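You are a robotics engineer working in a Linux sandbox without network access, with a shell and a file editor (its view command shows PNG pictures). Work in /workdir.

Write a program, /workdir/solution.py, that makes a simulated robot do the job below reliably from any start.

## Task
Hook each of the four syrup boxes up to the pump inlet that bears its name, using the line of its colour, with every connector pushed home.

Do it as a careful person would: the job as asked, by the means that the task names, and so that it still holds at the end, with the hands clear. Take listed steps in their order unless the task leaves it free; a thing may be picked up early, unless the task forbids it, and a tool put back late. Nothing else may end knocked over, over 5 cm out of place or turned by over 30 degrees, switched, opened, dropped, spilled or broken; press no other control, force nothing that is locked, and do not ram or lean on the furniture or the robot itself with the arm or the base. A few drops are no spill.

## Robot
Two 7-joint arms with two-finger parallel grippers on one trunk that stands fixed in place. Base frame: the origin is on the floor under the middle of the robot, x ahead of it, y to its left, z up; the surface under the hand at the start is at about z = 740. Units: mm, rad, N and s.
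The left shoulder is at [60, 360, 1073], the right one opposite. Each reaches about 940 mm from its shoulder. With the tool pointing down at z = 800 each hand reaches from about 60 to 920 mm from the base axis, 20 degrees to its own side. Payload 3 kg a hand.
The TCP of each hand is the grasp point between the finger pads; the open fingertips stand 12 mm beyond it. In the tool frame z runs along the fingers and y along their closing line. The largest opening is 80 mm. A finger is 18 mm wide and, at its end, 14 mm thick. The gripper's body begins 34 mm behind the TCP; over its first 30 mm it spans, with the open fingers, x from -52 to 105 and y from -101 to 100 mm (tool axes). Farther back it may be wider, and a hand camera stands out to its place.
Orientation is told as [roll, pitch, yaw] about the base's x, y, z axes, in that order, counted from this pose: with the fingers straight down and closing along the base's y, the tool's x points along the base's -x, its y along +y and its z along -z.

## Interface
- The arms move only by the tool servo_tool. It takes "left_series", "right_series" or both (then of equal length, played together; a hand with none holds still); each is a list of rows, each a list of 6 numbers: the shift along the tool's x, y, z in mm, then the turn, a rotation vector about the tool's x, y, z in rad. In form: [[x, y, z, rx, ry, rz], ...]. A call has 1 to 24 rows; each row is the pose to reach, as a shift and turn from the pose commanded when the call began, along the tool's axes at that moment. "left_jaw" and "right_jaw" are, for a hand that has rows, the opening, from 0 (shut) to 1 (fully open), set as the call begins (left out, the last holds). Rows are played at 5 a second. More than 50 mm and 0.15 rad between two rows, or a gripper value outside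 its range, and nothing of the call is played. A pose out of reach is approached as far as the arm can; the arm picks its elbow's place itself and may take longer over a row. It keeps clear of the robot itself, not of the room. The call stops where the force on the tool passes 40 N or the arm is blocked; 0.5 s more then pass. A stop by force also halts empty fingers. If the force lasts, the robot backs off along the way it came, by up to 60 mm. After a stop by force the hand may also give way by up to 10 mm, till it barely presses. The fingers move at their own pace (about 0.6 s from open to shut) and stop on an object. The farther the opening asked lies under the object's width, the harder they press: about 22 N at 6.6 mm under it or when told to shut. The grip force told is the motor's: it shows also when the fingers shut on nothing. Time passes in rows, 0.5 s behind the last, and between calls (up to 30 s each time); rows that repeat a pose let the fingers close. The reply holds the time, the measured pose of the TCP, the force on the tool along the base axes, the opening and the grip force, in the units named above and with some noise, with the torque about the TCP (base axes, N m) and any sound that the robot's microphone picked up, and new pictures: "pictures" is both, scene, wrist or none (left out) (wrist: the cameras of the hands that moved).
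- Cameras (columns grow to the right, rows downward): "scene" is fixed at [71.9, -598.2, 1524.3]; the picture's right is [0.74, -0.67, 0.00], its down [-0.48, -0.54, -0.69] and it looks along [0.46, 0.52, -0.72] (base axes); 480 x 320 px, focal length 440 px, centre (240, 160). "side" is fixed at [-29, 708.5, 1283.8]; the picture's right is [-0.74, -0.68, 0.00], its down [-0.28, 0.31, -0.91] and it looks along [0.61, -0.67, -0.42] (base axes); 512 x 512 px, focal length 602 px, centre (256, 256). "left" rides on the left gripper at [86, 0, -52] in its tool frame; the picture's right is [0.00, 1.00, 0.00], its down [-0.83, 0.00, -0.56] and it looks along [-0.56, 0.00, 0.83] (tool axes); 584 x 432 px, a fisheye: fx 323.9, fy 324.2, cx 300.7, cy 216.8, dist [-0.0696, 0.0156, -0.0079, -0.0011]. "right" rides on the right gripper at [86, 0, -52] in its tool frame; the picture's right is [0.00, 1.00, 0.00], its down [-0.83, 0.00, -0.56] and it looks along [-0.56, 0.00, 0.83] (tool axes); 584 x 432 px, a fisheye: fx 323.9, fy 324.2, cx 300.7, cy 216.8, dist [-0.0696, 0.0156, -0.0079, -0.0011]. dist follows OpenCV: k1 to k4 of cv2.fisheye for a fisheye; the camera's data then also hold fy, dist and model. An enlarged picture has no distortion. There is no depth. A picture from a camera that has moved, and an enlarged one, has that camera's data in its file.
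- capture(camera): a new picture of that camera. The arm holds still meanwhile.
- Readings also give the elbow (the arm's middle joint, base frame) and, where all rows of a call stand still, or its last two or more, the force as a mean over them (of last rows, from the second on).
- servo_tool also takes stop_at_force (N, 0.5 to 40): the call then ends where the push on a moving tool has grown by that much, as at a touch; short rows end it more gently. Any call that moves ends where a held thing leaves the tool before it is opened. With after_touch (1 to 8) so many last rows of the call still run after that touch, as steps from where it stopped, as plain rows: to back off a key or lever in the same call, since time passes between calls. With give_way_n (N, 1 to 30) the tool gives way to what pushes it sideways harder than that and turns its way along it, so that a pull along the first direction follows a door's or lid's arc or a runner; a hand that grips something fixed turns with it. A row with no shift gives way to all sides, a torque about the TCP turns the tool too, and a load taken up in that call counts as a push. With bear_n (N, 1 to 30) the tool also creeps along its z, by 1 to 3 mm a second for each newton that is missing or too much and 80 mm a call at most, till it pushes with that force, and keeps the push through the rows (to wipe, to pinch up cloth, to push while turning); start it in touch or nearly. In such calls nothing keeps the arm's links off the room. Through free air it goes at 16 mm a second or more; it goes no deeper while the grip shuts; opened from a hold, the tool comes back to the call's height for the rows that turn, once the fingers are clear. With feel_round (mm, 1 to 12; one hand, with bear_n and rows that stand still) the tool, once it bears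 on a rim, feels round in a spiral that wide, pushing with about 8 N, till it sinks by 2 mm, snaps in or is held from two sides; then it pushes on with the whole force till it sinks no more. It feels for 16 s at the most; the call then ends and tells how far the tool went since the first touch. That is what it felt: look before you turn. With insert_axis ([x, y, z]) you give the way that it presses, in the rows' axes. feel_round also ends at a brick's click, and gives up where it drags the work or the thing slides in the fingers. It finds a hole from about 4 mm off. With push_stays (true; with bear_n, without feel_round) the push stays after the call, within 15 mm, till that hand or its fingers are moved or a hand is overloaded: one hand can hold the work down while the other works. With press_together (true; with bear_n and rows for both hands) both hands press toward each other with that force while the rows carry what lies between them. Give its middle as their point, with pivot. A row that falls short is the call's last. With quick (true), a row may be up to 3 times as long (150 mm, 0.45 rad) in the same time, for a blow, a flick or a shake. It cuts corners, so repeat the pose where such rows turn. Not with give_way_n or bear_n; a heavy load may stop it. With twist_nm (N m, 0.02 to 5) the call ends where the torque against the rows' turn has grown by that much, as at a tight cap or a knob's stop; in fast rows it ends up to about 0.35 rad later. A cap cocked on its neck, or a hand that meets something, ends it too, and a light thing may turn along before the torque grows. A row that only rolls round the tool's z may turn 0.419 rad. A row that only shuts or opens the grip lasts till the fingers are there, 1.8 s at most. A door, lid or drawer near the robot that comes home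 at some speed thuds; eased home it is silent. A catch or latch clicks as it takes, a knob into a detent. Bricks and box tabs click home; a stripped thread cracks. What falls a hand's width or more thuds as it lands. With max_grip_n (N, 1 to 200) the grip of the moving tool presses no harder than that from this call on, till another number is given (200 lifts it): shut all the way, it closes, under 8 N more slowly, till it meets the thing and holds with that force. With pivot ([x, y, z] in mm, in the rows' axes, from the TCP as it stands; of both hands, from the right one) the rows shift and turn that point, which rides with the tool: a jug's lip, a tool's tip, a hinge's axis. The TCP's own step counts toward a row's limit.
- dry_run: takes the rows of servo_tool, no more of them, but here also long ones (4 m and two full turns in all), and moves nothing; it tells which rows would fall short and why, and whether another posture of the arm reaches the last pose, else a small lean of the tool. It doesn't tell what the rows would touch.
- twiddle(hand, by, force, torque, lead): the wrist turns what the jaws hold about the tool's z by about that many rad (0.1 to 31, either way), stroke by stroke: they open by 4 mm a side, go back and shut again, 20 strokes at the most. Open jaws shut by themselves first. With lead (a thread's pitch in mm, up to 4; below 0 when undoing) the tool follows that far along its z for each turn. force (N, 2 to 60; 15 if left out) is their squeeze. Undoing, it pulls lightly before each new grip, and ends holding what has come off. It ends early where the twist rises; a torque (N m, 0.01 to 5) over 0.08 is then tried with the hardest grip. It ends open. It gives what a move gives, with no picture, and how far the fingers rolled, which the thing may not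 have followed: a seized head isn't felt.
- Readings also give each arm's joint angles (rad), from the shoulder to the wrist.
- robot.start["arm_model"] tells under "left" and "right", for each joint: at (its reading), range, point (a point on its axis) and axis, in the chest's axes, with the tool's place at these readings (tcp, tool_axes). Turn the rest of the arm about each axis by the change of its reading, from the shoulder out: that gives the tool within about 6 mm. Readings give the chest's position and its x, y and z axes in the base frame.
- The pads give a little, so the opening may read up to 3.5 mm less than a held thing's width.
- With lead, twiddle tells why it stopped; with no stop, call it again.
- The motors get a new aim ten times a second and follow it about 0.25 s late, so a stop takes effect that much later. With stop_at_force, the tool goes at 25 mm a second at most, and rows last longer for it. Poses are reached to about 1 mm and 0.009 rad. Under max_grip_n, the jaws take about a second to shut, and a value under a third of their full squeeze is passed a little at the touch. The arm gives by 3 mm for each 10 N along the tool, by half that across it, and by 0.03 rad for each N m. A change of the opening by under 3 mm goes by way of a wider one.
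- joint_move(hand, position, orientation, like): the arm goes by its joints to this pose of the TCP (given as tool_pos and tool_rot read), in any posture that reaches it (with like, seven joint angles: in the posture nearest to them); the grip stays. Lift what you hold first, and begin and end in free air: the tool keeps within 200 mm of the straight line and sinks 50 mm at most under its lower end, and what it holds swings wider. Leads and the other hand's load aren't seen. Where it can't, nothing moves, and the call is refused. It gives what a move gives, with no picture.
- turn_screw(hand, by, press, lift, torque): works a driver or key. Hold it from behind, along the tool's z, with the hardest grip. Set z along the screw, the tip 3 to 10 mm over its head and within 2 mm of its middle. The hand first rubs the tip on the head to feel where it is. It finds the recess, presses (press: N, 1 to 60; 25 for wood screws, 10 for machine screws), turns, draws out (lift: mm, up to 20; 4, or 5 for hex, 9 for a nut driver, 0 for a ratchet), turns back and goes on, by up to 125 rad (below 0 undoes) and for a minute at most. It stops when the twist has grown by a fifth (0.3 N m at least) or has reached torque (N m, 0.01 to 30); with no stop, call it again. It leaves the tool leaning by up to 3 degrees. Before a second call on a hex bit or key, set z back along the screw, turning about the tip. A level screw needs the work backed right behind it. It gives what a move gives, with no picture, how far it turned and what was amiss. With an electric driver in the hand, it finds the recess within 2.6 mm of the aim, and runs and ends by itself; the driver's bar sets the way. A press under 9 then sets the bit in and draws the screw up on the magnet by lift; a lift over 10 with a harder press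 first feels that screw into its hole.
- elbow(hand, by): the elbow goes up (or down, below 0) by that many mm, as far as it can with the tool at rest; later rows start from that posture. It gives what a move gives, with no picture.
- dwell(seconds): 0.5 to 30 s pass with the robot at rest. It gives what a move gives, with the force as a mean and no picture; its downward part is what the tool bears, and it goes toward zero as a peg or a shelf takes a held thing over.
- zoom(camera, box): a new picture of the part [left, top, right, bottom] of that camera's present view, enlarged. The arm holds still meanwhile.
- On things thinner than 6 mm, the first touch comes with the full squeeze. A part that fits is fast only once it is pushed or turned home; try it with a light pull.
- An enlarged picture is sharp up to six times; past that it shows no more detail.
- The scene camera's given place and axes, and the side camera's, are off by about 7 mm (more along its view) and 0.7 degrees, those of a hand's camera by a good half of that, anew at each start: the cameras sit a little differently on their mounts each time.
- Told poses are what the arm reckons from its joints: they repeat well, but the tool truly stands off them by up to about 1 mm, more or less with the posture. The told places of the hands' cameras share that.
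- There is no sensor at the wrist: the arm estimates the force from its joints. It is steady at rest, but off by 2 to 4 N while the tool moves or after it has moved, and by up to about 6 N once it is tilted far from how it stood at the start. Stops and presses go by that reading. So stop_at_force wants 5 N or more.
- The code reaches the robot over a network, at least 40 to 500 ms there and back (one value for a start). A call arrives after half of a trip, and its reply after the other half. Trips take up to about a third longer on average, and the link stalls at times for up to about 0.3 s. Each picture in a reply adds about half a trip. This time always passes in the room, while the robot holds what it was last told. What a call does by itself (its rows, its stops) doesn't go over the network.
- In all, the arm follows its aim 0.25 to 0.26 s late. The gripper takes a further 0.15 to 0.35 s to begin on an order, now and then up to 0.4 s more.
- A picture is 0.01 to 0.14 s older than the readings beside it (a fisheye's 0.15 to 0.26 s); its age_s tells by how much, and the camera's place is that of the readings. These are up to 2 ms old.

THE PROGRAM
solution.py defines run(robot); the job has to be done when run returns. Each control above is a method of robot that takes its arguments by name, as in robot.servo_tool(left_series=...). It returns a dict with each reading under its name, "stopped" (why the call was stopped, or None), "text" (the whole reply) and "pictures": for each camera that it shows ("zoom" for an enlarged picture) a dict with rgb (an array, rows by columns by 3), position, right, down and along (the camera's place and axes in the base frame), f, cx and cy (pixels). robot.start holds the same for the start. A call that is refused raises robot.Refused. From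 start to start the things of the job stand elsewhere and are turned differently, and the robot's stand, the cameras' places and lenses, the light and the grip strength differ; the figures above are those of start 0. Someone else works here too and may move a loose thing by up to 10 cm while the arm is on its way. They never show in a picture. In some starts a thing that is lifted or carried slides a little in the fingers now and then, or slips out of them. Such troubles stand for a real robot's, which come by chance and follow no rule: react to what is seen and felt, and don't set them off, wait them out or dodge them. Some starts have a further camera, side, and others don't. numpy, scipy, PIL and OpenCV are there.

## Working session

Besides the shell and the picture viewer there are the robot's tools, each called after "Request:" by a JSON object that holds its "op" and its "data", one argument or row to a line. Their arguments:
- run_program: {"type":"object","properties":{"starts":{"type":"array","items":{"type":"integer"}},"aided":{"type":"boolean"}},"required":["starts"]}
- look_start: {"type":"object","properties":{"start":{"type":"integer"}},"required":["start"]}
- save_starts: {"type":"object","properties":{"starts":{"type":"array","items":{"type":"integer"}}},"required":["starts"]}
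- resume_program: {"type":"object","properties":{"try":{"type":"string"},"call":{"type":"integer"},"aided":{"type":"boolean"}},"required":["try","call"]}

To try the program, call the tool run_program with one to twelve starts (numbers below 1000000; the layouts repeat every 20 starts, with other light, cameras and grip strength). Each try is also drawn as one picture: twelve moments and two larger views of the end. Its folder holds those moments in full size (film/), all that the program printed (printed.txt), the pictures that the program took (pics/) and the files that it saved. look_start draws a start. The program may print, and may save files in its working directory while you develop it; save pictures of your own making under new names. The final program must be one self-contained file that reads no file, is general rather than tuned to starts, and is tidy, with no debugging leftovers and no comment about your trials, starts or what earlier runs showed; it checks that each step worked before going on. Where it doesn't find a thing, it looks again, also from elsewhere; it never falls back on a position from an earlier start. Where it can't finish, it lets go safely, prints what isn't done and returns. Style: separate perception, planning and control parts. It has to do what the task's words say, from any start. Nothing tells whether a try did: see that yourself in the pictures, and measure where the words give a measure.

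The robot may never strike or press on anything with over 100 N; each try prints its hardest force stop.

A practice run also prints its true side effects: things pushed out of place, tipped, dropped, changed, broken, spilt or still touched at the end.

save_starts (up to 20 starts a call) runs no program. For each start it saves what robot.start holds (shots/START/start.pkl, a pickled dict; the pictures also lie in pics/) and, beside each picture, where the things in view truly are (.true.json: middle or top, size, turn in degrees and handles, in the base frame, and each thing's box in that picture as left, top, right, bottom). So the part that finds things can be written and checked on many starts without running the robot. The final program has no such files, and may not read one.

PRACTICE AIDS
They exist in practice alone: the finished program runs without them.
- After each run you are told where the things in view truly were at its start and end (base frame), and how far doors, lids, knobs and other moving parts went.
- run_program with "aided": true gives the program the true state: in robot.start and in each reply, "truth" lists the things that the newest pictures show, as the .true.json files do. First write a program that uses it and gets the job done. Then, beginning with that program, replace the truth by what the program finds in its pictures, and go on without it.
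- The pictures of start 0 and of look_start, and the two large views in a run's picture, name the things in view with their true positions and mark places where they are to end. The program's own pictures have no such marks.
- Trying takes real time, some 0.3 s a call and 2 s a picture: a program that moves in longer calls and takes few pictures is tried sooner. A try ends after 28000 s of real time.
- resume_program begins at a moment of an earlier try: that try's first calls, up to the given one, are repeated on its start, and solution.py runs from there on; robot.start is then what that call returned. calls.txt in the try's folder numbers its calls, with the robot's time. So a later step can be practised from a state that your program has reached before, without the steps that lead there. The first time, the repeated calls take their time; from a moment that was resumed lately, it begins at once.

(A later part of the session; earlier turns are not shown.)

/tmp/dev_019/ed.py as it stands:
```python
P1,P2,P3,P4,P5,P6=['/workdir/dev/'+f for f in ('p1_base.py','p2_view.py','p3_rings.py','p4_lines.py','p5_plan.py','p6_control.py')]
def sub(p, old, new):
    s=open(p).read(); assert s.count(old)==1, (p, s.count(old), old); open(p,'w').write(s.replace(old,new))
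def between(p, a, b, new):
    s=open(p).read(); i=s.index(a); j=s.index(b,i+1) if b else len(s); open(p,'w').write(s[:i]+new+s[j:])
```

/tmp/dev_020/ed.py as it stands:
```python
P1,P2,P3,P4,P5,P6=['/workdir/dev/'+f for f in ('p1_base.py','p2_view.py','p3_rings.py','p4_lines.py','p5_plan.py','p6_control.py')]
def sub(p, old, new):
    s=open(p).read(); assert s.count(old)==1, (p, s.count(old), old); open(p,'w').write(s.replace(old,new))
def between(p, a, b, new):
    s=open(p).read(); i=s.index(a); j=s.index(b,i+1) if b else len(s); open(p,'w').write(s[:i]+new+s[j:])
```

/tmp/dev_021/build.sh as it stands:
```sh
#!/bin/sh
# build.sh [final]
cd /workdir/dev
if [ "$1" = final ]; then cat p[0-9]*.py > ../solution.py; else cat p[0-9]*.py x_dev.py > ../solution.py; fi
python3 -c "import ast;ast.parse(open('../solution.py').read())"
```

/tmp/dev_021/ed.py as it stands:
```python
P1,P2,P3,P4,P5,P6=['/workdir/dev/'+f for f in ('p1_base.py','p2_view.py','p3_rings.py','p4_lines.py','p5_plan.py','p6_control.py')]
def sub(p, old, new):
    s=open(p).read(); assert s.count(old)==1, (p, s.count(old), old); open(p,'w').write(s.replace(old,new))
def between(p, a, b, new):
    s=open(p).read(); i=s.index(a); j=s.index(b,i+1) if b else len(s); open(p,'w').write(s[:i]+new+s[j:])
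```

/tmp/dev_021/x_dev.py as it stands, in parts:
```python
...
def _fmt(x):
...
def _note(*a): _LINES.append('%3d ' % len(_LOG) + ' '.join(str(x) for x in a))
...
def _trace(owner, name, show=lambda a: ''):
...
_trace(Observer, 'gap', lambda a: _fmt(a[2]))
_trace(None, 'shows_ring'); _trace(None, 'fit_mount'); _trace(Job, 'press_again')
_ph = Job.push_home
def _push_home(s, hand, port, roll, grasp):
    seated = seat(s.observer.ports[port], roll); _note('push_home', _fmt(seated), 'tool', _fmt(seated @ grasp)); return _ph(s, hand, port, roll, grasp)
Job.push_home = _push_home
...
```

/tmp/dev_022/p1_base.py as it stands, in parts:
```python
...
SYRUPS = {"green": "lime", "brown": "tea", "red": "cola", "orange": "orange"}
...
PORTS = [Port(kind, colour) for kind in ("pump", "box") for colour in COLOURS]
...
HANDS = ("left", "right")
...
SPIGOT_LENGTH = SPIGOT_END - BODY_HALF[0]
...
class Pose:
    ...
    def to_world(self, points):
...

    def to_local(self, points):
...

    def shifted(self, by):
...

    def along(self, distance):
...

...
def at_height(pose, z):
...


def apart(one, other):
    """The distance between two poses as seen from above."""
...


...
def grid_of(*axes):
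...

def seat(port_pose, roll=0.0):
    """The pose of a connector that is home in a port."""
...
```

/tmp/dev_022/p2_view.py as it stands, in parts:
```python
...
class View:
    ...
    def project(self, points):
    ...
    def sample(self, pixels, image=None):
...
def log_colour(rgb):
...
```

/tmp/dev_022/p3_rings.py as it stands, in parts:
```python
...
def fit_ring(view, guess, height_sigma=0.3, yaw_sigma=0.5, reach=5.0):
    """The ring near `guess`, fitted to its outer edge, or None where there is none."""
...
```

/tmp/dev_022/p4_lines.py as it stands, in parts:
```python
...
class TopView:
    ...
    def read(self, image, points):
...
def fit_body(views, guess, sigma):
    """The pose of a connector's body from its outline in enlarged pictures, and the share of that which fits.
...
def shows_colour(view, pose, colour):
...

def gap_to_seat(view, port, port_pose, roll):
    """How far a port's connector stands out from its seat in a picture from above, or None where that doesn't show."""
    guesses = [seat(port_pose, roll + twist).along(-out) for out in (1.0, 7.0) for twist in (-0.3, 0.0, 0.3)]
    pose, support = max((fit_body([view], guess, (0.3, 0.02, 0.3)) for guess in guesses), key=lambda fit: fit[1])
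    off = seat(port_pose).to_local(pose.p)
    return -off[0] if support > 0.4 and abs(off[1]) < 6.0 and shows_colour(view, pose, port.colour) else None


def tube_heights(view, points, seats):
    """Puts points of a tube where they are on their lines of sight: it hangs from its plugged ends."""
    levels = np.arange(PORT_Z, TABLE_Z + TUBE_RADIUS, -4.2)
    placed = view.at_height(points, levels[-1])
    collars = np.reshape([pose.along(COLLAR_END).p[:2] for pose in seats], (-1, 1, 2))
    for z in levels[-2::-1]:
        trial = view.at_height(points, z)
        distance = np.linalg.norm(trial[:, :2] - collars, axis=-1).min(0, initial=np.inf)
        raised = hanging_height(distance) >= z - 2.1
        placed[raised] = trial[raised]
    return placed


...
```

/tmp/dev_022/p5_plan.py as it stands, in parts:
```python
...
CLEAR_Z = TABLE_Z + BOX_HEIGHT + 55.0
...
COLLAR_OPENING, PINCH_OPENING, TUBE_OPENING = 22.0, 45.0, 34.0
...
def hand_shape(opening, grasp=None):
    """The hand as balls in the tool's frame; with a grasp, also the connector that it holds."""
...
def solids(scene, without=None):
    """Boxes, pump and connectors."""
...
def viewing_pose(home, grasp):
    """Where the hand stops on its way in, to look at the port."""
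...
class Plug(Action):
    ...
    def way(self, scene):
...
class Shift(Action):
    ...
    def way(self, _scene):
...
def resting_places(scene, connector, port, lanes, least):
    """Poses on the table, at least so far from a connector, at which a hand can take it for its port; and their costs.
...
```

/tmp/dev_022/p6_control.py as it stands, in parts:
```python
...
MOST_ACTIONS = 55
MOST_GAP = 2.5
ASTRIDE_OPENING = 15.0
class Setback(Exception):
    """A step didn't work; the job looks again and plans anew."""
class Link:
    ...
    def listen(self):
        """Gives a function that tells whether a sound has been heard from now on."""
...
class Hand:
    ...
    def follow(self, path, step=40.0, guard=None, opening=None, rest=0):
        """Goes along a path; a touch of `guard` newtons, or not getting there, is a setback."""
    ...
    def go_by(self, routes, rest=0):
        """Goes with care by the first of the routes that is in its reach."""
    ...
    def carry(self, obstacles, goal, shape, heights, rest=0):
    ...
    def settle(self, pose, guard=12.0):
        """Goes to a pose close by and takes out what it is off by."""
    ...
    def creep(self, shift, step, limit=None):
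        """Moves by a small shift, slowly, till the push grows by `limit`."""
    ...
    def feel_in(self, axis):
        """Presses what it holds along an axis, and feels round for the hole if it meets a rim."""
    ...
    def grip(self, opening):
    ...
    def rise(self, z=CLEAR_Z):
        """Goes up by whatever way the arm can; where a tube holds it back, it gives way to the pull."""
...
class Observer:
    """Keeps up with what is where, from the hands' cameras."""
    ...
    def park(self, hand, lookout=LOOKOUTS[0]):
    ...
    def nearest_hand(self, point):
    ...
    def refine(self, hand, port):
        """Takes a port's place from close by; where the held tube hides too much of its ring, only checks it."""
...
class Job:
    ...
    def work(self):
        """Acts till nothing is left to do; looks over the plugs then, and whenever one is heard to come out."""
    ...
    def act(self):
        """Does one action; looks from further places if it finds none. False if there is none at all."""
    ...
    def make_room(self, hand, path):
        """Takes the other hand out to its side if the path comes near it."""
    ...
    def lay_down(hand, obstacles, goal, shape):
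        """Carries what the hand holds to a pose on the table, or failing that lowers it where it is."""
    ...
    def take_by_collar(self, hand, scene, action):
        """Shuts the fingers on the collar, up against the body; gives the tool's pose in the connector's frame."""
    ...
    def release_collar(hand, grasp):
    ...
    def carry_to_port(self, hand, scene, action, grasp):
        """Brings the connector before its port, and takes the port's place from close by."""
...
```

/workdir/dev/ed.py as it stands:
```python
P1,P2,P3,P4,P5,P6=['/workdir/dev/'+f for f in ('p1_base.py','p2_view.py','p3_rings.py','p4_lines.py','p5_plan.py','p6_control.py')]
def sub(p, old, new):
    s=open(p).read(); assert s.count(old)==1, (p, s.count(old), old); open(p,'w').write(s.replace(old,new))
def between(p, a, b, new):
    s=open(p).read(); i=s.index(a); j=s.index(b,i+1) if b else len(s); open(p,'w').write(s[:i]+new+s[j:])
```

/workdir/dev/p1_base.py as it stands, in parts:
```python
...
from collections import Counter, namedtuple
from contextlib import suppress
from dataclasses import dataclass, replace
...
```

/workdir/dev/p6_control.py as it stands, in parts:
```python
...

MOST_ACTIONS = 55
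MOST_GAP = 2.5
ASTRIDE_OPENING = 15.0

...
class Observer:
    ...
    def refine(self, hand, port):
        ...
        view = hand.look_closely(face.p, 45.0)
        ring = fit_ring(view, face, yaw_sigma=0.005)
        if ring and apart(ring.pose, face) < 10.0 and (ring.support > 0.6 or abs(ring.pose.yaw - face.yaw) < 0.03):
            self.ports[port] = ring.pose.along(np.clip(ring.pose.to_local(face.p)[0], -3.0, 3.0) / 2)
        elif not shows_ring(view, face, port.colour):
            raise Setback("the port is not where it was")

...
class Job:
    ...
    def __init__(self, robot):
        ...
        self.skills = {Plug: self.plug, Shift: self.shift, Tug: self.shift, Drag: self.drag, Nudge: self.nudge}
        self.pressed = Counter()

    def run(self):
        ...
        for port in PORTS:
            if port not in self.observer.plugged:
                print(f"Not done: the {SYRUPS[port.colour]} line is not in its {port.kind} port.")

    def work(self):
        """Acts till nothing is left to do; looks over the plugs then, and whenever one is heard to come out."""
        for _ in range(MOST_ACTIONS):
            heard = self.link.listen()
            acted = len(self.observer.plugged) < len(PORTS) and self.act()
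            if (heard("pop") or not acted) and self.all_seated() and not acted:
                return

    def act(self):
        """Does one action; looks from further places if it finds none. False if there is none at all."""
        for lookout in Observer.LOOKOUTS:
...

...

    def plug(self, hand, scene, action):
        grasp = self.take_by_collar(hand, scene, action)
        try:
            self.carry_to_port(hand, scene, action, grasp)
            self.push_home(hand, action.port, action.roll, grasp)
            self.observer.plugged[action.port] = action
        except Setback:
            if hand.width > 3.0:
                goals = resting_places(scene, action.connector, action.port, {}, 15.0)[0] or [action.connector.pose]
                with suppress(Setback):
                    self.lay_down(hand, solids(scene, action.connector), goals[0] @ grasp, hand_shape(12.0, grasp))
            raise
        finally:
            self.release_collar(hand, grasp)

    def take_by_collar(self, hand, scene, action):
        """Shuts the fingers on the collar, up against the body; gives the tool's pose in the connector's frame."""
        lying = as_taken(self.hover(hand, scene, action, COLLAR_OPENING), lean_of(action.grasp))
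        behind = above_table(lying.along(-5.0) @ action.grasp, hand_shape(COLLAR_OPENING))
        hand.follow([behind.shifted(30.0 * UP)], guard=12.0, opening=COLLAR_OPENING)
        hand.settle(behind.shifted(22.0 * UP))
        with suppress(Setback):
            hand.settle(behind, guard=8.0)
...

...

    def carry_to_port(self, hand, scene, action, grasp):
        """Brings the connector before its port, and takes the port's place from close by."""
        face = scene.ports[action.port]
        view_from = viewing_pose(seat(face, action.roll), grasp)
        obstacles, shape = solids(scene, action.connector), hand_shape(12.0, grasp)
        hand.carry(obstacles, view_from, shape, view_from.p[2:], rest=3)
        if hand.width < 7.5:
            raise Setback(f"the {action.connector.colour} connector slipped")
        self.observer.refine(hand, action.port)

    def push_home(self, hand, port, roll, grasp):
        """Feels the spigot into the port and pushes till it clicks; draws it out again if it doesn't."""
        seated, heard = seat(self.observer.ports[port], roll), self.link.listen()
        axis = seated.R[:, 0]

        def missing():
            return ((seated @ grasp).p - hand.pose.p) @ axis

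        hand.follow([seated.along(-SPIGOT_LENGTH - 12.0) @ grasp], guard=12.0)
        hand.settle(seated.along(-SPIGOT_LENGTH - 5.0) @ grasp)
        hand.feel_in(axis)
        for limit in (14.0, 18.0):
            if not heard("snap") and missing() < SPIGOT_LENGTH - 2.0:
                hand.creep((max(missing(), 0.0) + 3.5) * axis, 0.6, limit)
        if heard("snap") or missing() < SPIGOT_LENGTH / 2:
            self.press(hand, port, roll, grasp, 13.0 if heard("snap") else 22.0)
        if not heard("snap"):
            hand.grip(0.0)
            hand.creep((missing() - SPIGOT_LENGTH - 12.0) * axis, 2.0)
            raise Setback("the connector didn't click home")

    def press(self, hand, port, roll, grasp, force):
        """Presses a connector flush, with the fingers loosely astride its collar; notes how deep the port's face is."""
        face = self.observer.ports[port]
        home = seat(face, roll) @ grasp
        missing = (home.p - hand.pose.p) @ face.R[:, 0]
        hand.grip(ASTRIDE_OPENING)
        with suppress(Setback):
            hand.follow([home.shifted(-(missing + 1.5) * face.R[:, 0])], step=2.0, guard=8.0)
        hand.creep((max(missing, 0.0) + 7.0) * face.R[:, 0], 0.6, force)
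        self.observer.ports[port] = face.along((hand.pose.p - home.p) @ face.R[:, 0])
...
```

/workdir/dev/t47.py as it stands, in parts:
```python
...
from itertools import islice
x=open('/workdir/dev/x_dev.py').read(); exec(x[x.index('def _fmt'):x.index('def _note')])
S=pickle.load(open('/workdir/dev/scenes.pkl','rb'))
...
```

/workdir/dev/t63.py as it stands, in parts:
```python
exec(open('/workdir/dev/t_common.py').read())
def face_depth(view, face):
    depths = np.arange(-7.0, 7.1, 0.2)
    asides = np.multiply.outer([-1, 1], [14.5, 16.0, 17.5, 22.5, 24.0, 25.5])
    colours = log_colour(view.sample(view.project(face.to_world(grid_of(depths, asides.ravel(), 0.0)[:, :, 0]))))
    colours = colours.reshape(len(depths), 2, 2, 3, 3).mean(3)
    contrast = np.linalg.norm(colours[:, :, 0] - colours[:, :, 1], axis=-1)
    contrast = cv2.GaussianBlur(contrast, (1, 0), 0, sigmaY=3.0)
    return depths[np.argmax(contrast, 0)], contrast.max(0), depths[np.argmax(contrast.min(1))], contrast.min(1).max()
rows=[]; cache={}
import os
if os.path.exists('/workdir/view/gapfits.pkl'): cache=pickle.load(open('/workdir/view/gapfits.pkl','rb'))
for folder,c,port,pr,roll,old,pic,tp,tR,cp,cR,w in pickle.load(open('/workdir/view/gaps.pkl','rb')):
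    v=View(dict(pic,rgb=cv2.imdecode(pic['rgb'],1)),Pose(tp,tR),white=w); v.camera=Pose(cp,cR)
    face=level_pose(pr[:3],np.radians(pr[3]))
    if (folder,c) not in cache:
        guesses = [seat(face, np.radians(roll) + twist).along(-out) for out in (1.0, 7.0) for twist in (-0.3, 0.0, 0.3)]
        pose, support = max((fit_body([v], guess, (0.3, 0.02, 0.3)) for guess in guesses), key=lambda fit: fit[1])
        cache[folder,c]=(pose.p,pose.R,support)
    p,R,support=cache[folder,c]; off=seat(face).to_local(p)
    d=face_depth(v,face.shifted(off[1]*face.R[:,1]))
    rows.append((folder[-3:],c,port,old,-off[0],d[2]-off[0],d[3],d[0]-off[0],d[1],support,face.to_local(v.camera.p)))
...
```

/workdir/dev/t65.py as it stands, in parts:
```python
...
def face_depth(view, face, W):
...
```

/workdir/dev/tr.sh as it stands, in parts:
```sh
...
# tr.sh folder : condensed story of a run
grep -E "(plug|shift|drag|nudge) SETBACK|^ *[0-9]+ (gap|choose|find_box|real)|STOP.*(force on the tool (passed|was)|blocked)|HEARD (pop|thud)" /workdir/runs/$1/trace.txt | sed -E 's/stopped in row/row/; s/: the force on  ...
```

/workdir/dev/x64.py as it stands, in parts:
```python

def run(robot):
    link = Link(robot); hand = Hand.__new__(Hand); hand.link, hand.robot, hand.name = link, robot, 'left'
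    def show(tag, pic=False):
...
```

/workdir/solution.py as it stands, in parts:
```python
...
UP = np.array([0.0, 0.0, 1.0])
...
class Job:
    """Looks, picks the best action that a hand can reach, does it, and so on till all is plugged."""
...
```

```bash
cd /workdir/dev; cat > /tmp/e1.py <<'EOF'
exec(open('ed.py').read())
sub(P1, "from contextlib import suppress", "from contextlib import contextmanager, suppress")
between(P4, "def gap_to_seat(", "def tube_heights(", '''def face_depth(view, face):
    """By how much a port's face is deeper than supposed: from above, its ring shows on both sides of the connector."""
    depths, asides = np.arange(-4.0, 4.1, 0.2), np.outer([-1, 1], [14.5, 16.0, 17.5, 22.5, 24.0, 25.5]).ravel()
    colours = log_colour(view.sample(view.project(face.to_world(grid_of(depths, asides, 0.0)))))
    ring, backing = np.moveaxis(colours.reshape(-1, 2, 2, 3, 3).mean(3), 2, 0)
    contrast = cv2.GaussianBlur(np.linalg.norm(ring - backing, axis=-1), (1, 0), 0, sigmaY=3.0)
    return depths[np.argmax(contrast.min(1))]


def gap_to_seat(view, port, face, roll):
    """How far a port's connector stands out from its seat in a picture from above, or None where that doesn't show."""
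    guesses = [seat(face, roll + twist).along(-out) for out in (1.0, 7.0) for twist in (-0.3, 0.0, 0.3)]
    pose, support = max((fit_body([view], guess, (0.3, 0.02, 0.3)) for guess in guesses), key=lambda fit: fit[1])
    deep, aside, _ = seat(face).to_local(pose.p)
    if support > 0.4 and abs(aside) < 6.0 and shows_colour(view, pose, port.colour):
        return face_depth(view, face.shifted(aside * face.R[:, 1])) - deep
    return None


''')
sub(P6, "MOST_ACTIONS = 55\nMOST_GAP = 2.5\n", "MOST_ACTIONS, MOST_RESEATS = 55, 3\nMOST_GAP = 2.1\n")
sub(P6, '''        ring = fit_ring(view, face, yaw_sigma=0.005)
        if ring and apart(ring.pose, face) < 10.0 and (ring.support > 0.6 or abs(ring.pose.yaw - face.yaw) < 0.03):
''', '''        ring = fit_ring(view, face, yaw_sigma=0.005)
        alike = ring and abs(ring.pose.yaw - face.yaw) < 0.03 and abs(ring.pose.p[2] - face.p[2]) < 1.5
        if ring and apart(ring.pose, face) < 10.0 and (ring.support > 0.6 or alike):
''')
sub(P6, "        self.pressed = Counter()\n", "        self.latched, self.reseats = set(), Counter()\n")
sub(P6, '''            if port not in self.observer.plugged:
                print(f"Not done: the {SYRUPS[port.colour]} line is not in its {port.kind} port.")
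''', '''            if port not in self.latched:
                print(f"Not done: the {SYRUPS[port.colour]} line is not home in its {port.kind} port.")
''')
between(P6, "    def work(self):", "    def act(self):", '''    def work(self):
        """Acts till nothing is left to do; looks over the plugs then, and whenever one may sit loose."""
        for _ in range(MOST_ACTIONS):
            heard = self.link.listen()
            acted = len(self.observer.plugged) < len(PORTS) and self.act()
            unsure = any(self.reseats[port] < MOST_RESEATS for port in self.observer.plugged.keys() - self.latched)
            if (heard("pop") or unsure or not acted) and self.all_seated() and not acted:
                return

''')
between(P6, "    def plug(self, hand, scene, action):", "    def take_by_collar(", '''    def plug(self, hand, scene, action):
        grasp = self.take_by_collar(hand, scene, action)
        with self.holding(hand, scene, action, grasp):
            self.carry_to_port(hand, scene, action, grasp)
            self.push_home(hand, action, grasp)

    @contextmanager
    def holding(self, hand, scene, action, grasp):
        """Lets go of the collar afterwards; after a setback it first lays what it still holds back on the table."""
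        try:
            yield
        except Setback:
            self.observer.ports[action.port] = scene.ports[action.port]
            if hand.width > 3.0:
                goals = resting_places(scene, action.connector, action.port, {}, 15.0)[0] or [action.connector.pose]
                with suppress(Setback):
                    self.lay_down(hand, solids(scene, action.connector), goals[0] @ grasp, hand_shape(12.0, grasp))
            raise
        finally:
            self.release_collar(hand, grasp)

''')
between(P6, "    def carry_to_port(", "def run(robot):", '''    def carry_to_port(self, hand, scene, action, grasp):
        """Brings the connector right before its port, whose place it takes from close by on the way."""
        view_from = viewing_pose(seat(scene.ports[action.port], action.roll), grasp)
        obstacles, shape = solids(scene, action.connector), hand_shape(12.0, grasp)
        hand.carry(obstacles, view_from, shape, view_from.p[2:], rest=3)
        if hand.width < 7.5:
            raise Setback(f"the {action.connector.colour} connector slipped")
        self.observer.refine(hand, action.port)
        seated = seat(self.observer.ports[action.port], action.roll)
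        hand.follow([seated.along(-SPIGOT_LENGTH - 12.0) @ grasp], guard=12.0)
        hand.settle(seated.along(-SPIGOT_LENGTH - 5.0) @ grasp)

    def push_home(self, hand, plug, grasp):
        """Feels the spigot into the port and pushes till it clicks; draws it out again if it doesn't.

        A connector that leaves the fingers on the way counts as being in the port till that has been looked at.
        """
        face, heard = self.observer.ports[plug.port], self.link.listen()
        home, axis = seat(face, plug.roll) @ grasp, face.R[:, 0]
        self.observer.plugged[plug.port] = plug
        hand.feel_in(axis)
        for limit, beyond in ((14.0, 3.5), (18.0, 7.0)):
            if not heard("snap") and hand.short_of(home, axis) < SPIGOT_LENGTH - 2.0:
                hand.creep((max(hand.short_of(home, axis), 0.0) + beyond) * axis, 0.6, limit)
        if heard("snap") or hand.short_of(home, axis) < SPIGOT_LENGTH / 2:
            self.press(hand, home, axis, 13.0 if heard("snap") else 22.0)
        if not heard("snap"):
            hand.grip(0.0)
            hand.creep((hand.short_of(home, axis) - SPIGOT_LENGTH - 12.0) * axis, 2.0)
            if hand.width > 3.0:
                del self.observer.plugged[plug.port]
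            raise Setback("the connector didn't click home")
        self.latched.add(plug.port)
        self.observer.ports[plug.port] = face.along(-hand.short_of(home, axis))

    @staticmethod
    def press(hand, home, axis, force):
        """Presses a connector flush, with the fingers loosely astride its collar."""
        missing = hand.short_of(home, axis)
        hand.grip(ASTRIDE_OPENING)
        with suppress(Setback):
            hand.follow([home.shifted(-(missing + 1.5) * axis)], step=2.0, guard=8.0)
        hand.creep((max(missing, 0.0) + 7.0) * axis, 0.6, force)

    def all_seated(self):
        """Looks at each plugged port from above; False if one was empty or had to be seen to."""
        scene, seated = self.observer.scene(Observer.LOOKOUTS[0]), True
        for hand in self.hands:
            ports = [port for port in scene.plugged if self.observer.nearest_hand(scene.ports[port].p) is hand]
            for port in sorted(ports, key=lambda port: scene.ports[port].p[1]):
                self.make_room(hand, [scene.ports[port]])
                seated &= self.check_seated(hand, scene, port)
            self.observer.park(hand)
        return seated

    def check_seated(self, hand, scene, port):
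        gap = self.observer.gap(hand, port)
        if gap is None:
            self.note_empty(port)
            return False
        if (gap < MOST_GAP and port in self.latched) or self.reseats[port] >= MOST_RESEATS:
            return True
        self.reseats[port] += 1
        self.observer.park(hand)
        plug = self.observer.plugged[port]
        with suppress(Setback):
            self.reseat(self.hands[HANDS.index(plug.hand)], replace(scene, plugged=scene.plugged - {port}), plug, gap)
        for hand in self.hands:
            hand.rise()
            self.observer.park(hand)
        return False

    def note_empty(self, port):
        print(f"Trying again: the {port.colour} connector has come out of its {port.kind} port.")
        del self.observer.plugged[port]
        self.latched.discard(port)

    def reseat(self, hand, scene, plug, gap):
        """Presses on a connector that stands out of its port; if that doesn't get it home, takes it and pushes anew."""
        face, heard = scene.ports[plug.port], self.link.listen()
        seated, axis = seat(face, plug.roll), face.R[:, 0]
        behind, home = seated.along(-max(gap, 0.0) - 5.0) @ plug.grasp, seated @ plug.grasp
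        above = behind.shifted(30.0 * seated.R[:, 2])
        self.make_room(hand, [above])
        hand.go_by([at_height(above, z), above] for z in (CLEAR_Z, CLEAR_Z - 35.0))
        hand.grip(COLLAR_OPENING)
        with self.holding(hand, scene, plug, plug.grasp):
            hand.settle(behind, guard=8.0)
            self.press(hand, home, axis, 18.0)
            ...
''')
EOF
echo
```

```text
(no output)
```

```bash
cd /workdir/dev; python3 - <<'EOF'
s=open('/tmp/e1.py').read()
i=s.index("    def check_seated(self, hand, scene, port):")
s=s[:i]+'''    def check_seated(self, hand, scene, port):
        gap, plug = self.observer.gap(hand, port), self.observer.plugged[port]
        if gap is None:
            self.note_empty(port)
            return False
        if (gap < MOST_GAP and port in self.latched) or self.reseats[port] >= MOST_RESEATS:
            return True
        self.reseats[port] += 1
        if plug.hand != hand.name:
            self.observer.park(hand)
            hand = self.hands[HANDS.index(plug.hand)]
        with suppress(Setback):
            self.reseat(hand, replace(scene, plugged=scene.plugged - {port}), plug)
        hand.rise()
        self.observer.park(hand)
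        return False

    def reseat(self, hand, scene, plug):
        """Presses on a connector that stands out of its port; if that doesn't get it home, takes it and pushes anew."""
        seated, heard = seat(scene.ports[plug.port], plug.roll), self.link.listen()
        home, axis = seated @ plug.grasp, seated.R[:, 0]
        behind = home.shifted(-(SPIGOT_LENGTH + 2.0) * axis)
        above = behind.shifted(30.0 * seated.R[:, 2])
        self.make_room(hand, [above])
        hand.go_by([at_height(above, z), above] for z in (CLEAR_Z, CLEAR_Z - 35.0))
        hand.grip(COLLAR_OPENING)
        hand.settle(behind, guard=8.0)
        self.press(hand, home, axis, 15.0)
        missing = hand.short_of(home, axis)
        with self.holding(hand, scene, plug, plug.grasp):
            if hand.grip(0.0) < 3.0:
                self.note_empty(plug.port)
            elif heard("snap") or (plug.port in self.latched and missing < MOST_GAP):
                self.note_home(plug.port, missing)
            else:
                self.latched.discard(plug.port)
                self.push_home(hand, plug, plug.grasp)

    def note_home(self, port, nearer):
        """Notes a connector as home, and its port's face as so much nearer than it was thought to be."""
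        self.latched.add(port)
        self.observer.ports[port] = self.observer.ports[port].along(-nearer)

    def note_empty(self, port):
        print(f"Trying again: the {port.colour} connector has come out of its {port.kind} port.")
        del self.observer.plugged[port]
        self.latched.discard(port)


\'\'\')
sub(P6, """        self.latched.add(plug.port)
        self.observer.ports[plug.port] = face.along(-hand.short_of(home, axis))
""", """        self.note_home(plug.port, hand.short_of(home, axis))
""")
sub(P6, """    def rows_to(self, poses):""", """    def short_of(self, pose, axis):
        return float((pose.p - self.pose.p) @ axis)

    def rows_to(self, poses):""")
'''
open('/tmp/e1.py','w').write(s)
EOF
python3 /tmp/e1.py && python3 - <<'EOF'
exec(open('/workdir/dev/ed.py').read())
X='/workdir/dev/x_dev.py'
sub(X,"_trace(Job, 'press_again')","_trace(Job, 'reseat'); _trace(Job, 'note_empty', lambda a: _fmt(a[1]))")
sub(X,'''def _push_home(s, hand, port, roll, grasp):
    seated = seat(s.observer.ports[port], roll); _note('push_home', _fmt(seated), 'tool', _fmt(seated @ grasp)); return _ph(s, hand, port, roll, grasp)''',
'''def _push_home(s, hand, plug, grasp):
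    seated = seat(s.observer.ports[plug.port], plug.roll); _note('push_home', _fmt(seated), 'tool', _fmt(seated @ grasp)); return _ph(s, hand, plug, grasp)''')
EOF
./build.sh; awk 'length>120' p*.py; sed -n '/def plug(self/,$p' p6_control.py
```

```text
    def plug(self, hand, scene, action):
        grasp = self.take_by_collar(hand, scene, action)
        with self.holding(hand, scene, action, grasp):
            self.carry_to_port(hand, scene, action, grasp)
            self.push_home(hand, action, grasp)

    @contextmanager
    def holding(self, hand, scene, action, grasp):
        """Lets go of the collar afterwards; after a setback it first lays what it still holds back on the table."""
        try:
            yield
        except Setback:
            self.observer.ports[action.port] = scene.ports[action.port]
            if hand.width > 3.0:
                goals = resting_places(scene, action.connector, action.port, {}, 15.0)[0] or [action.connector.pose]
                with suppress(Setback):
                    self.lay_down(hand, solids(scene, action.connector), goals[0] @ grasp, hand_shape(12.0, grasp))
            raise
        finally:
            self.release_collar(hand, grasp)

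    def take_by_collar(self, hand, scene, action):
        """Shuts the fingers on the collar, up against the body; gives the tool's pose in the connector's frame."""
        lying = as_taken(self.hover(hand, scene, action, COLLAR_OPENING), lean_of(action.grasp))
        behind = above_table(lying.along(-5.0) @ action.grasp, hand_shape(COLLAR_OPENING))
        hand.follow([behind.shifted(30.0 * UP)], guard=12.0, opening=COLLAR_OPENING)
        hand.settle(behind.shifted(22.0 * UP))
        with suppress(Setback):
            hand.settle(behind, guard=8.0)
        if not hand.is_at(behind, 5.0, 0.05):
            raise Setback(f"the fingers can't get down to the {action.connector.colour} connector's collar")
        hand.grip(ASTRIDE_OPENING)
        hand.creep(8.0 * heading(lying.yaw), 1.5, 8.0)
        if not 7.5 < hand.grip(0.0) < 11.5:
            self.release_collar(hand, action.grasp)
            raise Setback(f"the fingers missed the {action.connector.colour} connector's collar")
        return Pose(np.r_[action.grasp.p[:2], lying.to_local(hand.pose.p)[2]], action.grasp.R)

    @staticmethod
    def release_collar(hand, grasp):
        hand.grip(COLLAR_OPENING)
        held = hand.pose @ grasp.inverse()
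        way_out = [held.along(-3.0), held.along(-5.0).shifted(30.0 * held.R[:, 2])]
        with suppress(Setback):
            hand.follow([pose @ grasp for pose in way_out], step=8.0, guard=15.0)

    def carry_to_port(self, hand, scene, action, grasp):
        """Brings the connector right before its port, whose place it takes from close by on the way."""
        view_from = viewing_pose(seat(scene.ports[action.port], action.roll), grasp)
        obstacles, shape = solids(scene, action.connector), hand_shape(12.0, grasp)
        hand.carry(obstacles, view_from, shape, view_from.p[2:], rest=3)
        if hand.width < 7.5:
            raise Setback(f"the {action.connector.colour} connector slipped")
        self.observer.refine(hand, action.port)
        seated = seat(self.observer.ports[action.port], action.roll)
        hand.follow([seated.along(-SPIGOT_LENGTH - 12.0) @ grasp], guard=12.0)
        hand.settle(seated.along(-SPIGOT_LENGTH - 5.0) @ grasp)

    def push_home(self, hand, plug, grasp):
        """Feels the spigot into the port and pushes till it clicks; draws it out again if it doesn't.

        A connector that leaves the fingers on the way counts as being in the port till that has been looked at.
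        """
        face, heard = self.observer.ports[plug.port], self.link.listen()
        home, axis = seat(face, plug.roll) @ grasp, face.R[:, 0]
        self.observer.plugged[plug.port] = plug
        hand.feel_in(axis)
        for limit, beyond in ((14.0, 3.5), (18.0, 7.0)):
            if not heard("snap") and hand.short_of(home, axis) < SPIGOT_LENGTH - 2.0:
                hand.creep((max(hand.short_of(home, axis), 0.0) + beyond) * axis, 0.6, limit)
        if heard("snap") or hand.short_of(home, axis) < SPIGOT_LENGTH / 2:
            self.press(hand, home, axis, 13.0 if heard("snap") else 22.0)
        if not heard("snap"):
            hand.grip(0.0)
            hand.creep((hand.short_of(home, axis) - SPIGOT_LENGTH - 12.0) * axis, 2.0)
            if hand.width > 3.0:
                del self.observer.plugged[plug.port]
            raise Setback("the connector didn't click home")
        self.note_home(plug.port, hand.short_of(home, axis))

    @staticmethod
    def press(hand, home, axis, force):
        """Presses a connector flush, with the fingers loosely astride its collar."""
        missing = hand.short_of(home, axis)
        hand.grip(ASTRIDE_OPENING)
        with suppress(Setback):
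            hand.follow([home.shifted(-(missing + 1.5) * axis)], step=2.0, guard=8.0)
        hand.creep((max(missing, 0.0) + 7.0) * axis, 0.6, force)

    def all_seated(self):
        """Looks at each plugged port from above; False if one was empty or had to be seen to."""
        scene, seated = self.observer.scene(Observer.LOOKOUTS[0]), True
        for hand in self.hands:
            ports = [port for port in scene.plugged if self.observer.nearest_hand(scene.ports[port].p) is hand]
            for port in sorted(ports, key=lambda port: scene.ports[port].p[1]):
                self.make_room(hand, [scene.ports[port]])
                seated &= self.check_seated(hand, scene, port)
            self.observer.park(hand)
        return seated

    def check_seated(self, hand, scene, port):
        gap, plug = self.observer.gap(hand, port), self.observer.plugged[port]
        if gap is None:
            self.note_empty(port)
            return False
        if (gap < MOST_GAP and port in self.latched) or self.reseats[port] >= MOST_RESEATS:
            return True
        self.reseats[port] += 1
        if plug.hand != hand.name:
            self.observer.park(hand)
            hand = self.hands[HANDS.index(plug.hand)]
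        with suppress(Setback):
            self.reseat(hand, replace(scene, plugged=scene.plugged - {port}), plug)
        hand.rise()
        self.observer.park(hand)
        return False

    def reseat(self, hand, scene, plug):
        """Presses on a connector that stands out of its port; if that doesn't get it home, takes it and pushes anew."""
        seated, heard = seat(scene.ports[plug.port], plug.roll), self.link.listen()
        home, axis = seated @ plug.grasp, seated.R[:, 0]
        behind = home.shifted(-(SPIGOT_LENGTH + 2.0) * axis)
        above = behind.shifted(30.0 * seated.R[:, 2])
        self.make_room(hand, [above])
        hand.go_by([at_height(above, z), above] for z in (CLEAR_Z, CLEAR_Z - 35.0))
        hand.grip(COLLAR_OPENING)
        hand.settle(behind, guard=8.0)
        self.press(hand, home, axis, 15.0)
        missing = hand.short_of(home, axis)
        with self.holding(hand, scene, plug, plug.grasp):
            if hand.grip(0.0) < 3.0:
                self.note_empty(plug.port)
            elif heard("snap") or (plug.port in self.latched and missing < MOST_GAP):
                self.note_home(plug.port, missing)
            else:
                self.latched.discard(plug.port)
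                self.push_home(hand, plug, plug.grasp)

    def note_home(self, port, nearer):
        """Notes a connector as home, and its port's face as so much nearer than it was thought to be."""
        self.latched.add(port)
        self.observer.ports[port] = self.observer.ports[port].along(-nearer)

    def note_empty(self, port):
        print(f"Trying again: the {port.colour} connector has come out of its {port.kind} port.")
        del self.observer.plugged[port]
        self.latched.discard(port)


def run(robot):
    Job(robot).run()
```

```bash
cd /workdir/dev; python3 - <<'EOF'
exec(open('/workdir/dev/ed.py').read())
sub(P6,'''        if (gap < MOST_GAP and port in self.latched) or self.reseats[port] >= MOST_RESEATS:
            return True
''','''        if gap < MOST_GAP and port in self.latched:
            return True
        if self.reseats[port] >= MOST_RESEATS:
            self.latched.discard(port)
            return True
''')
sub(P6,'''    def check_seated(self, hand, scene, port):
''','''    def check_seated(self, hand, scene, port):
        """True if the port needs nothing more, or nothing more can be done for it."""
''')
EOF
cat > x_inject.py <<'EOF'


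_push2 = Job.push_home
_N = [0]
def _faulty(s, hand, plug, grasp):
    _N[0] += 1
    variant = int(abs(s.link.robot.start['left_tool_pos'][0]) * 10) % 2
    fault = ({1: 'half', 4: 'drop', 6: 'tug', 9: 'half'}, {2: 'halfup', 4: 'tug', 7: 'drop', 9: 'halfup'})[variant].get(_N[0])
    face = s.observer.ports[plug.port]; axis = face.R[:, 0]; home = seat(face, plug.roll) @ grasp
    if fault: _note('gap INJECT', fault, _fmt(plug.port))
    if fault in ('half', 'halfup', 'drop'):
        s.observer.plugged[plug.port] = plug
        if fault != 'drop':
            hand.creep((hand.short_of(home, axis) - (5.0 if fault == 'half' else 7.0)) * axis, 0.8, 7.0)
            if fault == 'halfup': hand.creep(3.0 * UP, 1.0)
        s.release_collar(hand, grasp); hand.grip(0.0)
        raise Setback('injected')
    _push2(s, hand, plug, grasp)
    if fault == 'tug':
        hand.grip(0.0); hand.creep(-5.0 * axis, 0.4)
Job.push_home = _faulty
EOF
cat p[0-9]*.py x_dev.py x_inject.py > ../solution.py; python3 -c "import ast;ast.parse(open('../solution.py').read())"
```

```text
(no output)
```

Request:
{"op": "run_program", "data": {
  "starts": [82,83,86,89],
  "aided": true
}}

```text
start 82: the program ran to its end; ended at 1408 s after 642 calls; force stops 0; side effects: none; picture: runs/026_start82/film.png
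truly, at the start (base frame, mm): orange syrup line middle [370.0, 41.0, 744.0]; orange connector middle [422.0, 331.0, 751.0], turned -10.0 degrees; orange connector middle [320.0, -250.0, 751.0], turned 170.0 degrees; red syrup line middle [369.0, -96.0, 746.0]; red connector middle [364.0, 199.0, 751.0], turned 0.0 degrees; red connector middle [366.0, -391.0, 751.0], turned -180.0 degrees; brown syrup line middle [446.0, -153.0, 746.0]; brown connector middle [431.0, 140.0, 751.0], turned 3.0 degrees; brown connector middle [468.0, -445.0, 751.0], turned -178.0 degrees; green syrup line middle [452.0, -109.0, 746.0]; green connector middle [502.0, 180.0, 751.0], turned -9.0 degrees; green connector middle [409.0, -399.0, 751.0], turned 171.0 degrees; lime syrup box middle [638.0, 165.0, 835.0], turned -88.0 degrees; orange syrup box middle [616.0, -266.0, 835.0], turned -103.0 degrees; cola syrup box middle [640.0, 309.0, 835.0], turned -83.0 degrees; tea syrup box middle [643.0, -468.0, 835.0], turned -124.0 degrees
truly, at the end (base frame, mm): orange syrup line middle [404.0, -110.0, 761.0]; orange connector middle [570.0, 23.0, 790.0], turned -90.0 degrees; orange connector middle [519.0, -244.0, 790.0], turned -103.0 degrees; red syrup line middle [427.0, 106.0, 760.0]; red connector middle [540.0, 297.0, 790.0], turned -82.0 degrees; red connector middle [569.0, -37.0, 790.0], turned -90.0 degrees; brown syrup line middle [466.0, -183.0, 762.0]; brown connector middle [570.0, -97.0, 790.0], turned -90.0 degrees; brown connector middle [560.0, -413.0, 790.0], turned -124.0 degrees; green syrup line middle [453.0, -39.0, 760.0]; green connector middle [538.0, 161.0, 789.0], turned -89.0 degrees; green connector middle [570.0, -157.0, 790.0], turned -90.0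 degrees; cola syrup box middle [640.0, 309.0, 835.0], turned -83.0 degrees; orange syrup box middle [616.0, -266.0, 835.0], turned -103.0 degrees; tea syrup box middle [643.0, -468.0, 835.0], turned -124.0 degrees; lime syrup box middle [638.0, 165.0, 835.0], turned -88.0 degrees
Trying again: injected.
Trying again: injected.
Trying again: the orange connector has come out of its box port.
Trying again: injected.
Trying again: the red connector has come out of its box port.
Trying again: the fingers missed the orange connector.

start 83: the program ran to its end; ended at 1267 s after 628 calls; force stops 0; side effects: none; picture: runs/026_start83/film.png
truly, at the start (base frame, mm): orange syrup line middle [376.0, 7.0, 744.0]; orange connector middle [364.0, 302.0, 751.0], turned 2.0 degrees; orange connector middle [384.0, -288.0, 751.0], turned -178.0 degrees; red syrup line middle [412.0, 179.0, 744.0]; red connector middle [392.0, 473.0, 751.0], turned 3.0 degrees; red connector middle [427.0, -116.0, 751.0], turned -177.0 degrees; brown syrup line middle [452.0, 49.0, 744.0]; brown connector middle [463.0, 344.0, 751.0], turned -3.0 degrees; brown connector middle [437.0, -246.0, 751.0], turned 177.0 degrees; green syrup line middle [514.0, -4.0, 744.0]; green connector middle [512.0, 291.0, 751.0], turned 0.0 degrees; green connector middle [511.0, -299.0, 751.0], turned 180.0 degrees; lime syrup box middle [680.0, 295.0, 835.0], turned -99.0 degrees; cola syrup box middle [700.0, 459.0, 835.0], turned -84.0 degrees; orange syrup box middle [680.0, -116.0, 835.0], turned -91.0 degrees; tea syrup box middle [659.0, -292.0, 835.0], turned -97.0 degrees
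truly, at the end (base frame, mm): orange syrup line middle [483.0, 11.0, 766.0]; orange connector middle [620.0, 173.0, 790.0], turned -90.0 degrees; orange connector middle [581.0, -115.0, 790.0], turned -91.0 degrees; red syrup line middle [504.0, 223.0, 775.0]; red connector middle [600.0, 448.0, 790.0], turned -83.0 degrees; red connector middle [620.0, 113.0, 790.0], turned -90.0 degrees; brown syrup line middle [481.0, -56.0, 768.0]; brown connector middle [619.0, 53.0, 790.0], turned -90.0 degrees; brown connector middle [560.0, -279.0, 790.0], turned -98.0 degrees; green syrup line middle [469.0, 154.0, 758.0]; green connector middle [581.0, 311.0, 790.0], turned -100.0 degrees; green connector middle [620.0, -7.0, 790.0], turned -90.0 degrees; tea syrup box middle [659.0, -292.0, 835.0], turned -97.0 degrees; lime syrup box middle [680.0, 295.0, 835.0], turned -99.0 degrees; cola syrup box middle [700.0, 459.0, 835.0], turned -84.0 degrees; orange syrup box middle [681.0, -117.0, 835.0], turned -91.0 degrees
Trying again: injected.
Trying again: the green connector has come out of its pump port.
Trying again: injected.
Trying again: the brown connector has come out of its box port.
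Trying again: injected.
Trying again: the green connector has come out of its box port.

start 86: the program ran to its end; ended at 1427 s after 670 calls; force stops 0; side effects: none; picture: runs/026_start86/film.png
truly, at the start (base frame, mm): orange syrup line middle [377.0, -41.0, 744.0]; orange connector middle [335.0, 251.0, 751.0], turned 8.0 degrees; orange connector middle [416.0, -334.0, 751.0], turned -172.0 degrees; red syrup line middle [395.0, 120.0, 745.0]; red connector middle [394.0, 415.0, 751.0], turned 0.0 degrees; red connector middle [385.0, -176.0, 754.0], turned 178.0 degrees; brown syrup line middle [435.0, 40.0, 745.0]; brown connector middle [458.0, 335.0, 751.0], turned -5.0 degrees; brown connector middle [418.0, -254.0, 756.0], turned 178.0 degrees; green syrup line middle [521.0, 41.0, 744.0]; green connector middle [544.0, 335.0, 751.0], turned -5.0 degrees; green connector middle [493.0, -253.0, 751.0], turned 175.0 degrees; lime syrup box middle [690.0, 230.0, 835.0], turned -94.0 degrees; cola syrup box middle [694.0, 430.0, 835.0], turned -62.0 degrees; orange syrup box middle [690.0, -176.0, 835.0], turned -74.0 degrees; tea syrup box middle [698.0, -380.0, 835.0], turned -122.0 degrees
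truly, at the end (base frame, mm): orange syrup line middle [476.0, -48.0, 764.0]; orange connector middle [620.0, 123.0, 790.0], turned -90.0 degrees; orange connector middle [594.0, -204.0, 790.0], turned -74.0 degrees; red syrup line middle [480.0, 210.0, 760.0]; red connector middle [612.0, 388.0, 790.0], turned -63.0 degrees; red connector middle [620.0, 63.0, 790.0], turned -90.0 degrees; brown syrup line middle [483.0, -135.0, 761.0]; brown connector middle [620.0, 3.0, 790.0], turned -90.0 degrees; brown connector middle [613.0, -326.0, 789.0], turned -122.0 degrees; green syrup line middle [469.0, 95.0, 758.0]; green connector middle [590.0, 237.0, 790.0], turned -94.0 degrees; green connector middle [620.0, -57.0, 790.0], turned -90.0 degrees; tea syrup box middle [698.0, -380.0, 835.0], turned -122.0 degrees; cola syrup box middle [701.0, 434.0, 835.0], turned -63.0 degrees; lime syrup box middle [690.0, 230.0, 835.0], turned -94.0 degrees; orange syrup box middle [690.0, -176.0, 835.0], turned -74.0 degrees
Trying again: injected.
Trying again: injected.
Trying again: the red connector has come out of its box port.
Trying again: the connector didn't click home.
Trying again: the red connector has come out of its box port.
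Trying again: injected.

start 89: the program ran to its end; ended at 1555 s after 595 calls; force stops 0; side effects: none; picture: runs/026_start89/film.png
truly, at the start (base frame, mm): orange syrup line middle [393.0, -159.0, 745.0]; orange connector middle [343.0, 122.0, 751.0], turned 28.0 degrees; orange connector middle [397.0, -453.0, 751.0], turned -179.0 degrees; red syrup line middle [399.0, 15.0, 746.0]; red connector middle [369.0, 307.0, 751.0], turned 1.0 degrees; red connector middle [442.0, -277.0, 751.0], turned -172.0 degrees; brown syrup line middle [547.0, -60.0, 744.0]; brown connector middle [488.0, 230.0, 751.0], turned 9.0 degrees; brown connector middle [583.0, -352.0, 751.0], turned -171.0 degrees; green syrup line middle [499.0, -98.0, 746.0]; green connector middle [546.0, 179.0, 751.0], turned 8.0 degrees; green connector middle [523.0, -368.0, 751.0], turned -146.0 degrees; lime syrup box middle [662.0, 141.0, 835.0], turned -92.0 degrees; cola syrup box middle [698.0, 322.0, 835.0], turned -74.0 degrees; tea syrup box middle [720.0, -432.0, 835.0], turned -90.0 degrees; orange syrup box middle [709.0, -288.0, 835.0], turned -104.0 degrees
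truly, at the end (base frame, mm): orange syrup line middle [482.0, -139.0, 763.0]; orange connector middle [620.0, 23.0, 790.0], turned -90.0 degrees; orange connector middle [612.0, -264.0, 790.0], turned -103.0 degrees; red syrup line middle [487.0, 89.0, 762.0]; red connector middle [602.0, 294.0, 790.0], turned -74.0 degrees; red connector middle [620.0, -37.0, 790.0], turned -90.0 degrees; brown syrup line middle [524.0, -207.0, 767.0]; brown connector middle [619.0, -97.0, 790.0], turned -90.0 degrees; brown connector middle [620.0, -431.0, 790.0], turned -91.0 degrees; green syrup line middle [497.0, -69.0, 765.0]; green connector middle [562.0, 144.0, 790.0], turned -92.0 degrees; green connector middle [620.0, -157.0, 790.0], turned -90.0 degrees; cola syrup box middle [698.0, 322.0, 835.0], turned -74.0 degrees; tea syrup box middle [720.0, -432.0, 835.0], turned -90.0 degrees; orange syrup box middle [709.0, -288.0, 835.0], turned -104.0 degrees; lime syrup box middle [662.0, 141.0, 835.0], turned -92.0 degrees
Trying again: injected.
Trying again: injected.
Trying again: the red connector has come out of its pump port.
Trying again: injected.
Trying again: the right hand lost its hold.
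```

```bash
cd /workdir/dev; for s in 82 83 86 89; do echo == $s; grep -E "^ *[0-9]+ (gap|reseat|note_empty)|HEARD (pop|thud)|SETBACK" ../runs/026_start$s/trace.txt | sed -E 's/.*(HEARD [a-z]+).*/\1/; s/ +/ /g; s/gap //; s/-> //' | cut -c1-70 | tr '\n' ';'; echo; done
```

```text
== 82
 86 INJECT halfup pump:green; 93 plug SETBACK injected;104 pump:orange 0.81;109 pump:green 6.55;123 reseat None;154 INJECT tug pump:red;266 INJECT drop box:orange;271 plug SETBACK injected;284 pump:red 0.93;287 pump:orange 0.67;292 box:brown 0.55;298 box:orange None;298 note_empty box:orange None;301 pump:green 0.56;304 pump:brown 0.54;421 INJECT halfup box:red;428 plug SETBACK injected;441 pump:red 0.97;444 pump:orange 0.59;447 box:green 0.53;453 box:red 11.17;466 note_empty box:red None;468 reseat None;479 box:brown -0.51;482 pump:green 0.48;485 pump:brown 0.39;503 shift SETBACK the fingers missed the orange connector;613 pump:red 0.95;616 pump:orange 0.57;619 box:green 0.74;622 box:red 0.92;627 box:brown -0.46;630 box:orange 0.78;633 pump:green 0.58;636 pump:brown 0.46;
== 83
114 INJECT halfup pump:green;121 plug SETBACK injected;134 pump:orange 0.59;142 pump:green None;142 note_empty pump:green None;210 INJECT tug pump:brown;361 INJECT drop box:brown;366 plug SETBACK injected;379 pump:red 1.04;382 pump:orange 0.68;390 box:brown None;390 note_empty box:brown None;393 box:orange 0.50;396 pump:green 0.52;399 pump:brown 1.02;480 INJECT halfup box:green;487 plug SETBACK injected;498 pump:red 0.99;501 pump:orange 0.74;507 box:green None;507 note_empty box:green None;512 box:brown 0.55;515 box:orange 0.74;518 pump:green 0.59;521 pump:brown 1.11;599 pump:red 0.99;602 pump:orange 0.70;605 box:green 0.69;608 box:red 0.81;613 box:brown 0.55;616 box:orange 0.65;619 pump:green 0.74;622 pump:brown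 1.04;
== 86
 91 INJECT halfup pump:brown; 98 plug SETBACK injected;111 pump:green 0.75;114 pump:brown 6.16;132 reseat None;162 INJECT tug pump:orange;350 INJECT drop box:red;355 plug SETBACK injected;366 pump:red 0.94;369 pump:orange 0.76;372 box:green 1.06;375 box:red 12.51;384 note_empty box:red None;386 reseat None;395 pump:green 0.91;398 pump:brown 0.78;430 plug SETBACK the connector didn't click home;447 pump:red 1.08;450 pump:orange 0.81;453 box:green 1.23;459 box:red None;459 note_empty box:red None;464 pump:green 0.69;467 pump:brown 0.82;489 INJECT halfup box:brown;496 plug SETBACK injected;507 pump:red 1.03;510 pump:orange 0.77;513 box:green 0.95;518 box:brown 6.54;528 reseat None;537 pump:green 0.57;540 pump:brown 0.83;641 pump:red 0.88;644 pump:orange 0.92;647 box:green 1.14;650 box:red -0.38;655 box:brown 1.31;658 box:orange 0.84;661 pump:green 0.85;664 pump:brown 0.73;
== 89
 54 INJECT half pump:green; 60 plug SETBACK injected; 71 pump:green 5.66; 86 reseat None;148 INJECT drop pump:red;153 plug SETBACK injected;166 pump:red 13.10;179 note_empty pump:red None;181 reseat None;190 pump:orange 0.48;195 pump:green 0.74;280 INJECT tug pump:brown;409 INJECT half box:red;415 plug SETBACK injected;426 pump:red 0.85;429 pump:orange 0.50;432 box:red 5.42;448 reseat None;457 box:brown 0.90;460 box:orange 1.23;463 pump:green 0.53;466 pump:brown 0.52;513 shift SETBACK the right hand lost its hold;566 pump:red 0.93;569 pump:orange 0.41;572 box:green 0.66;575 box:red 0.85;580 box:brown 0.83;583 box:orange 0.86;586 pump:green 0.79;589 pump:brown 0.54;
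```

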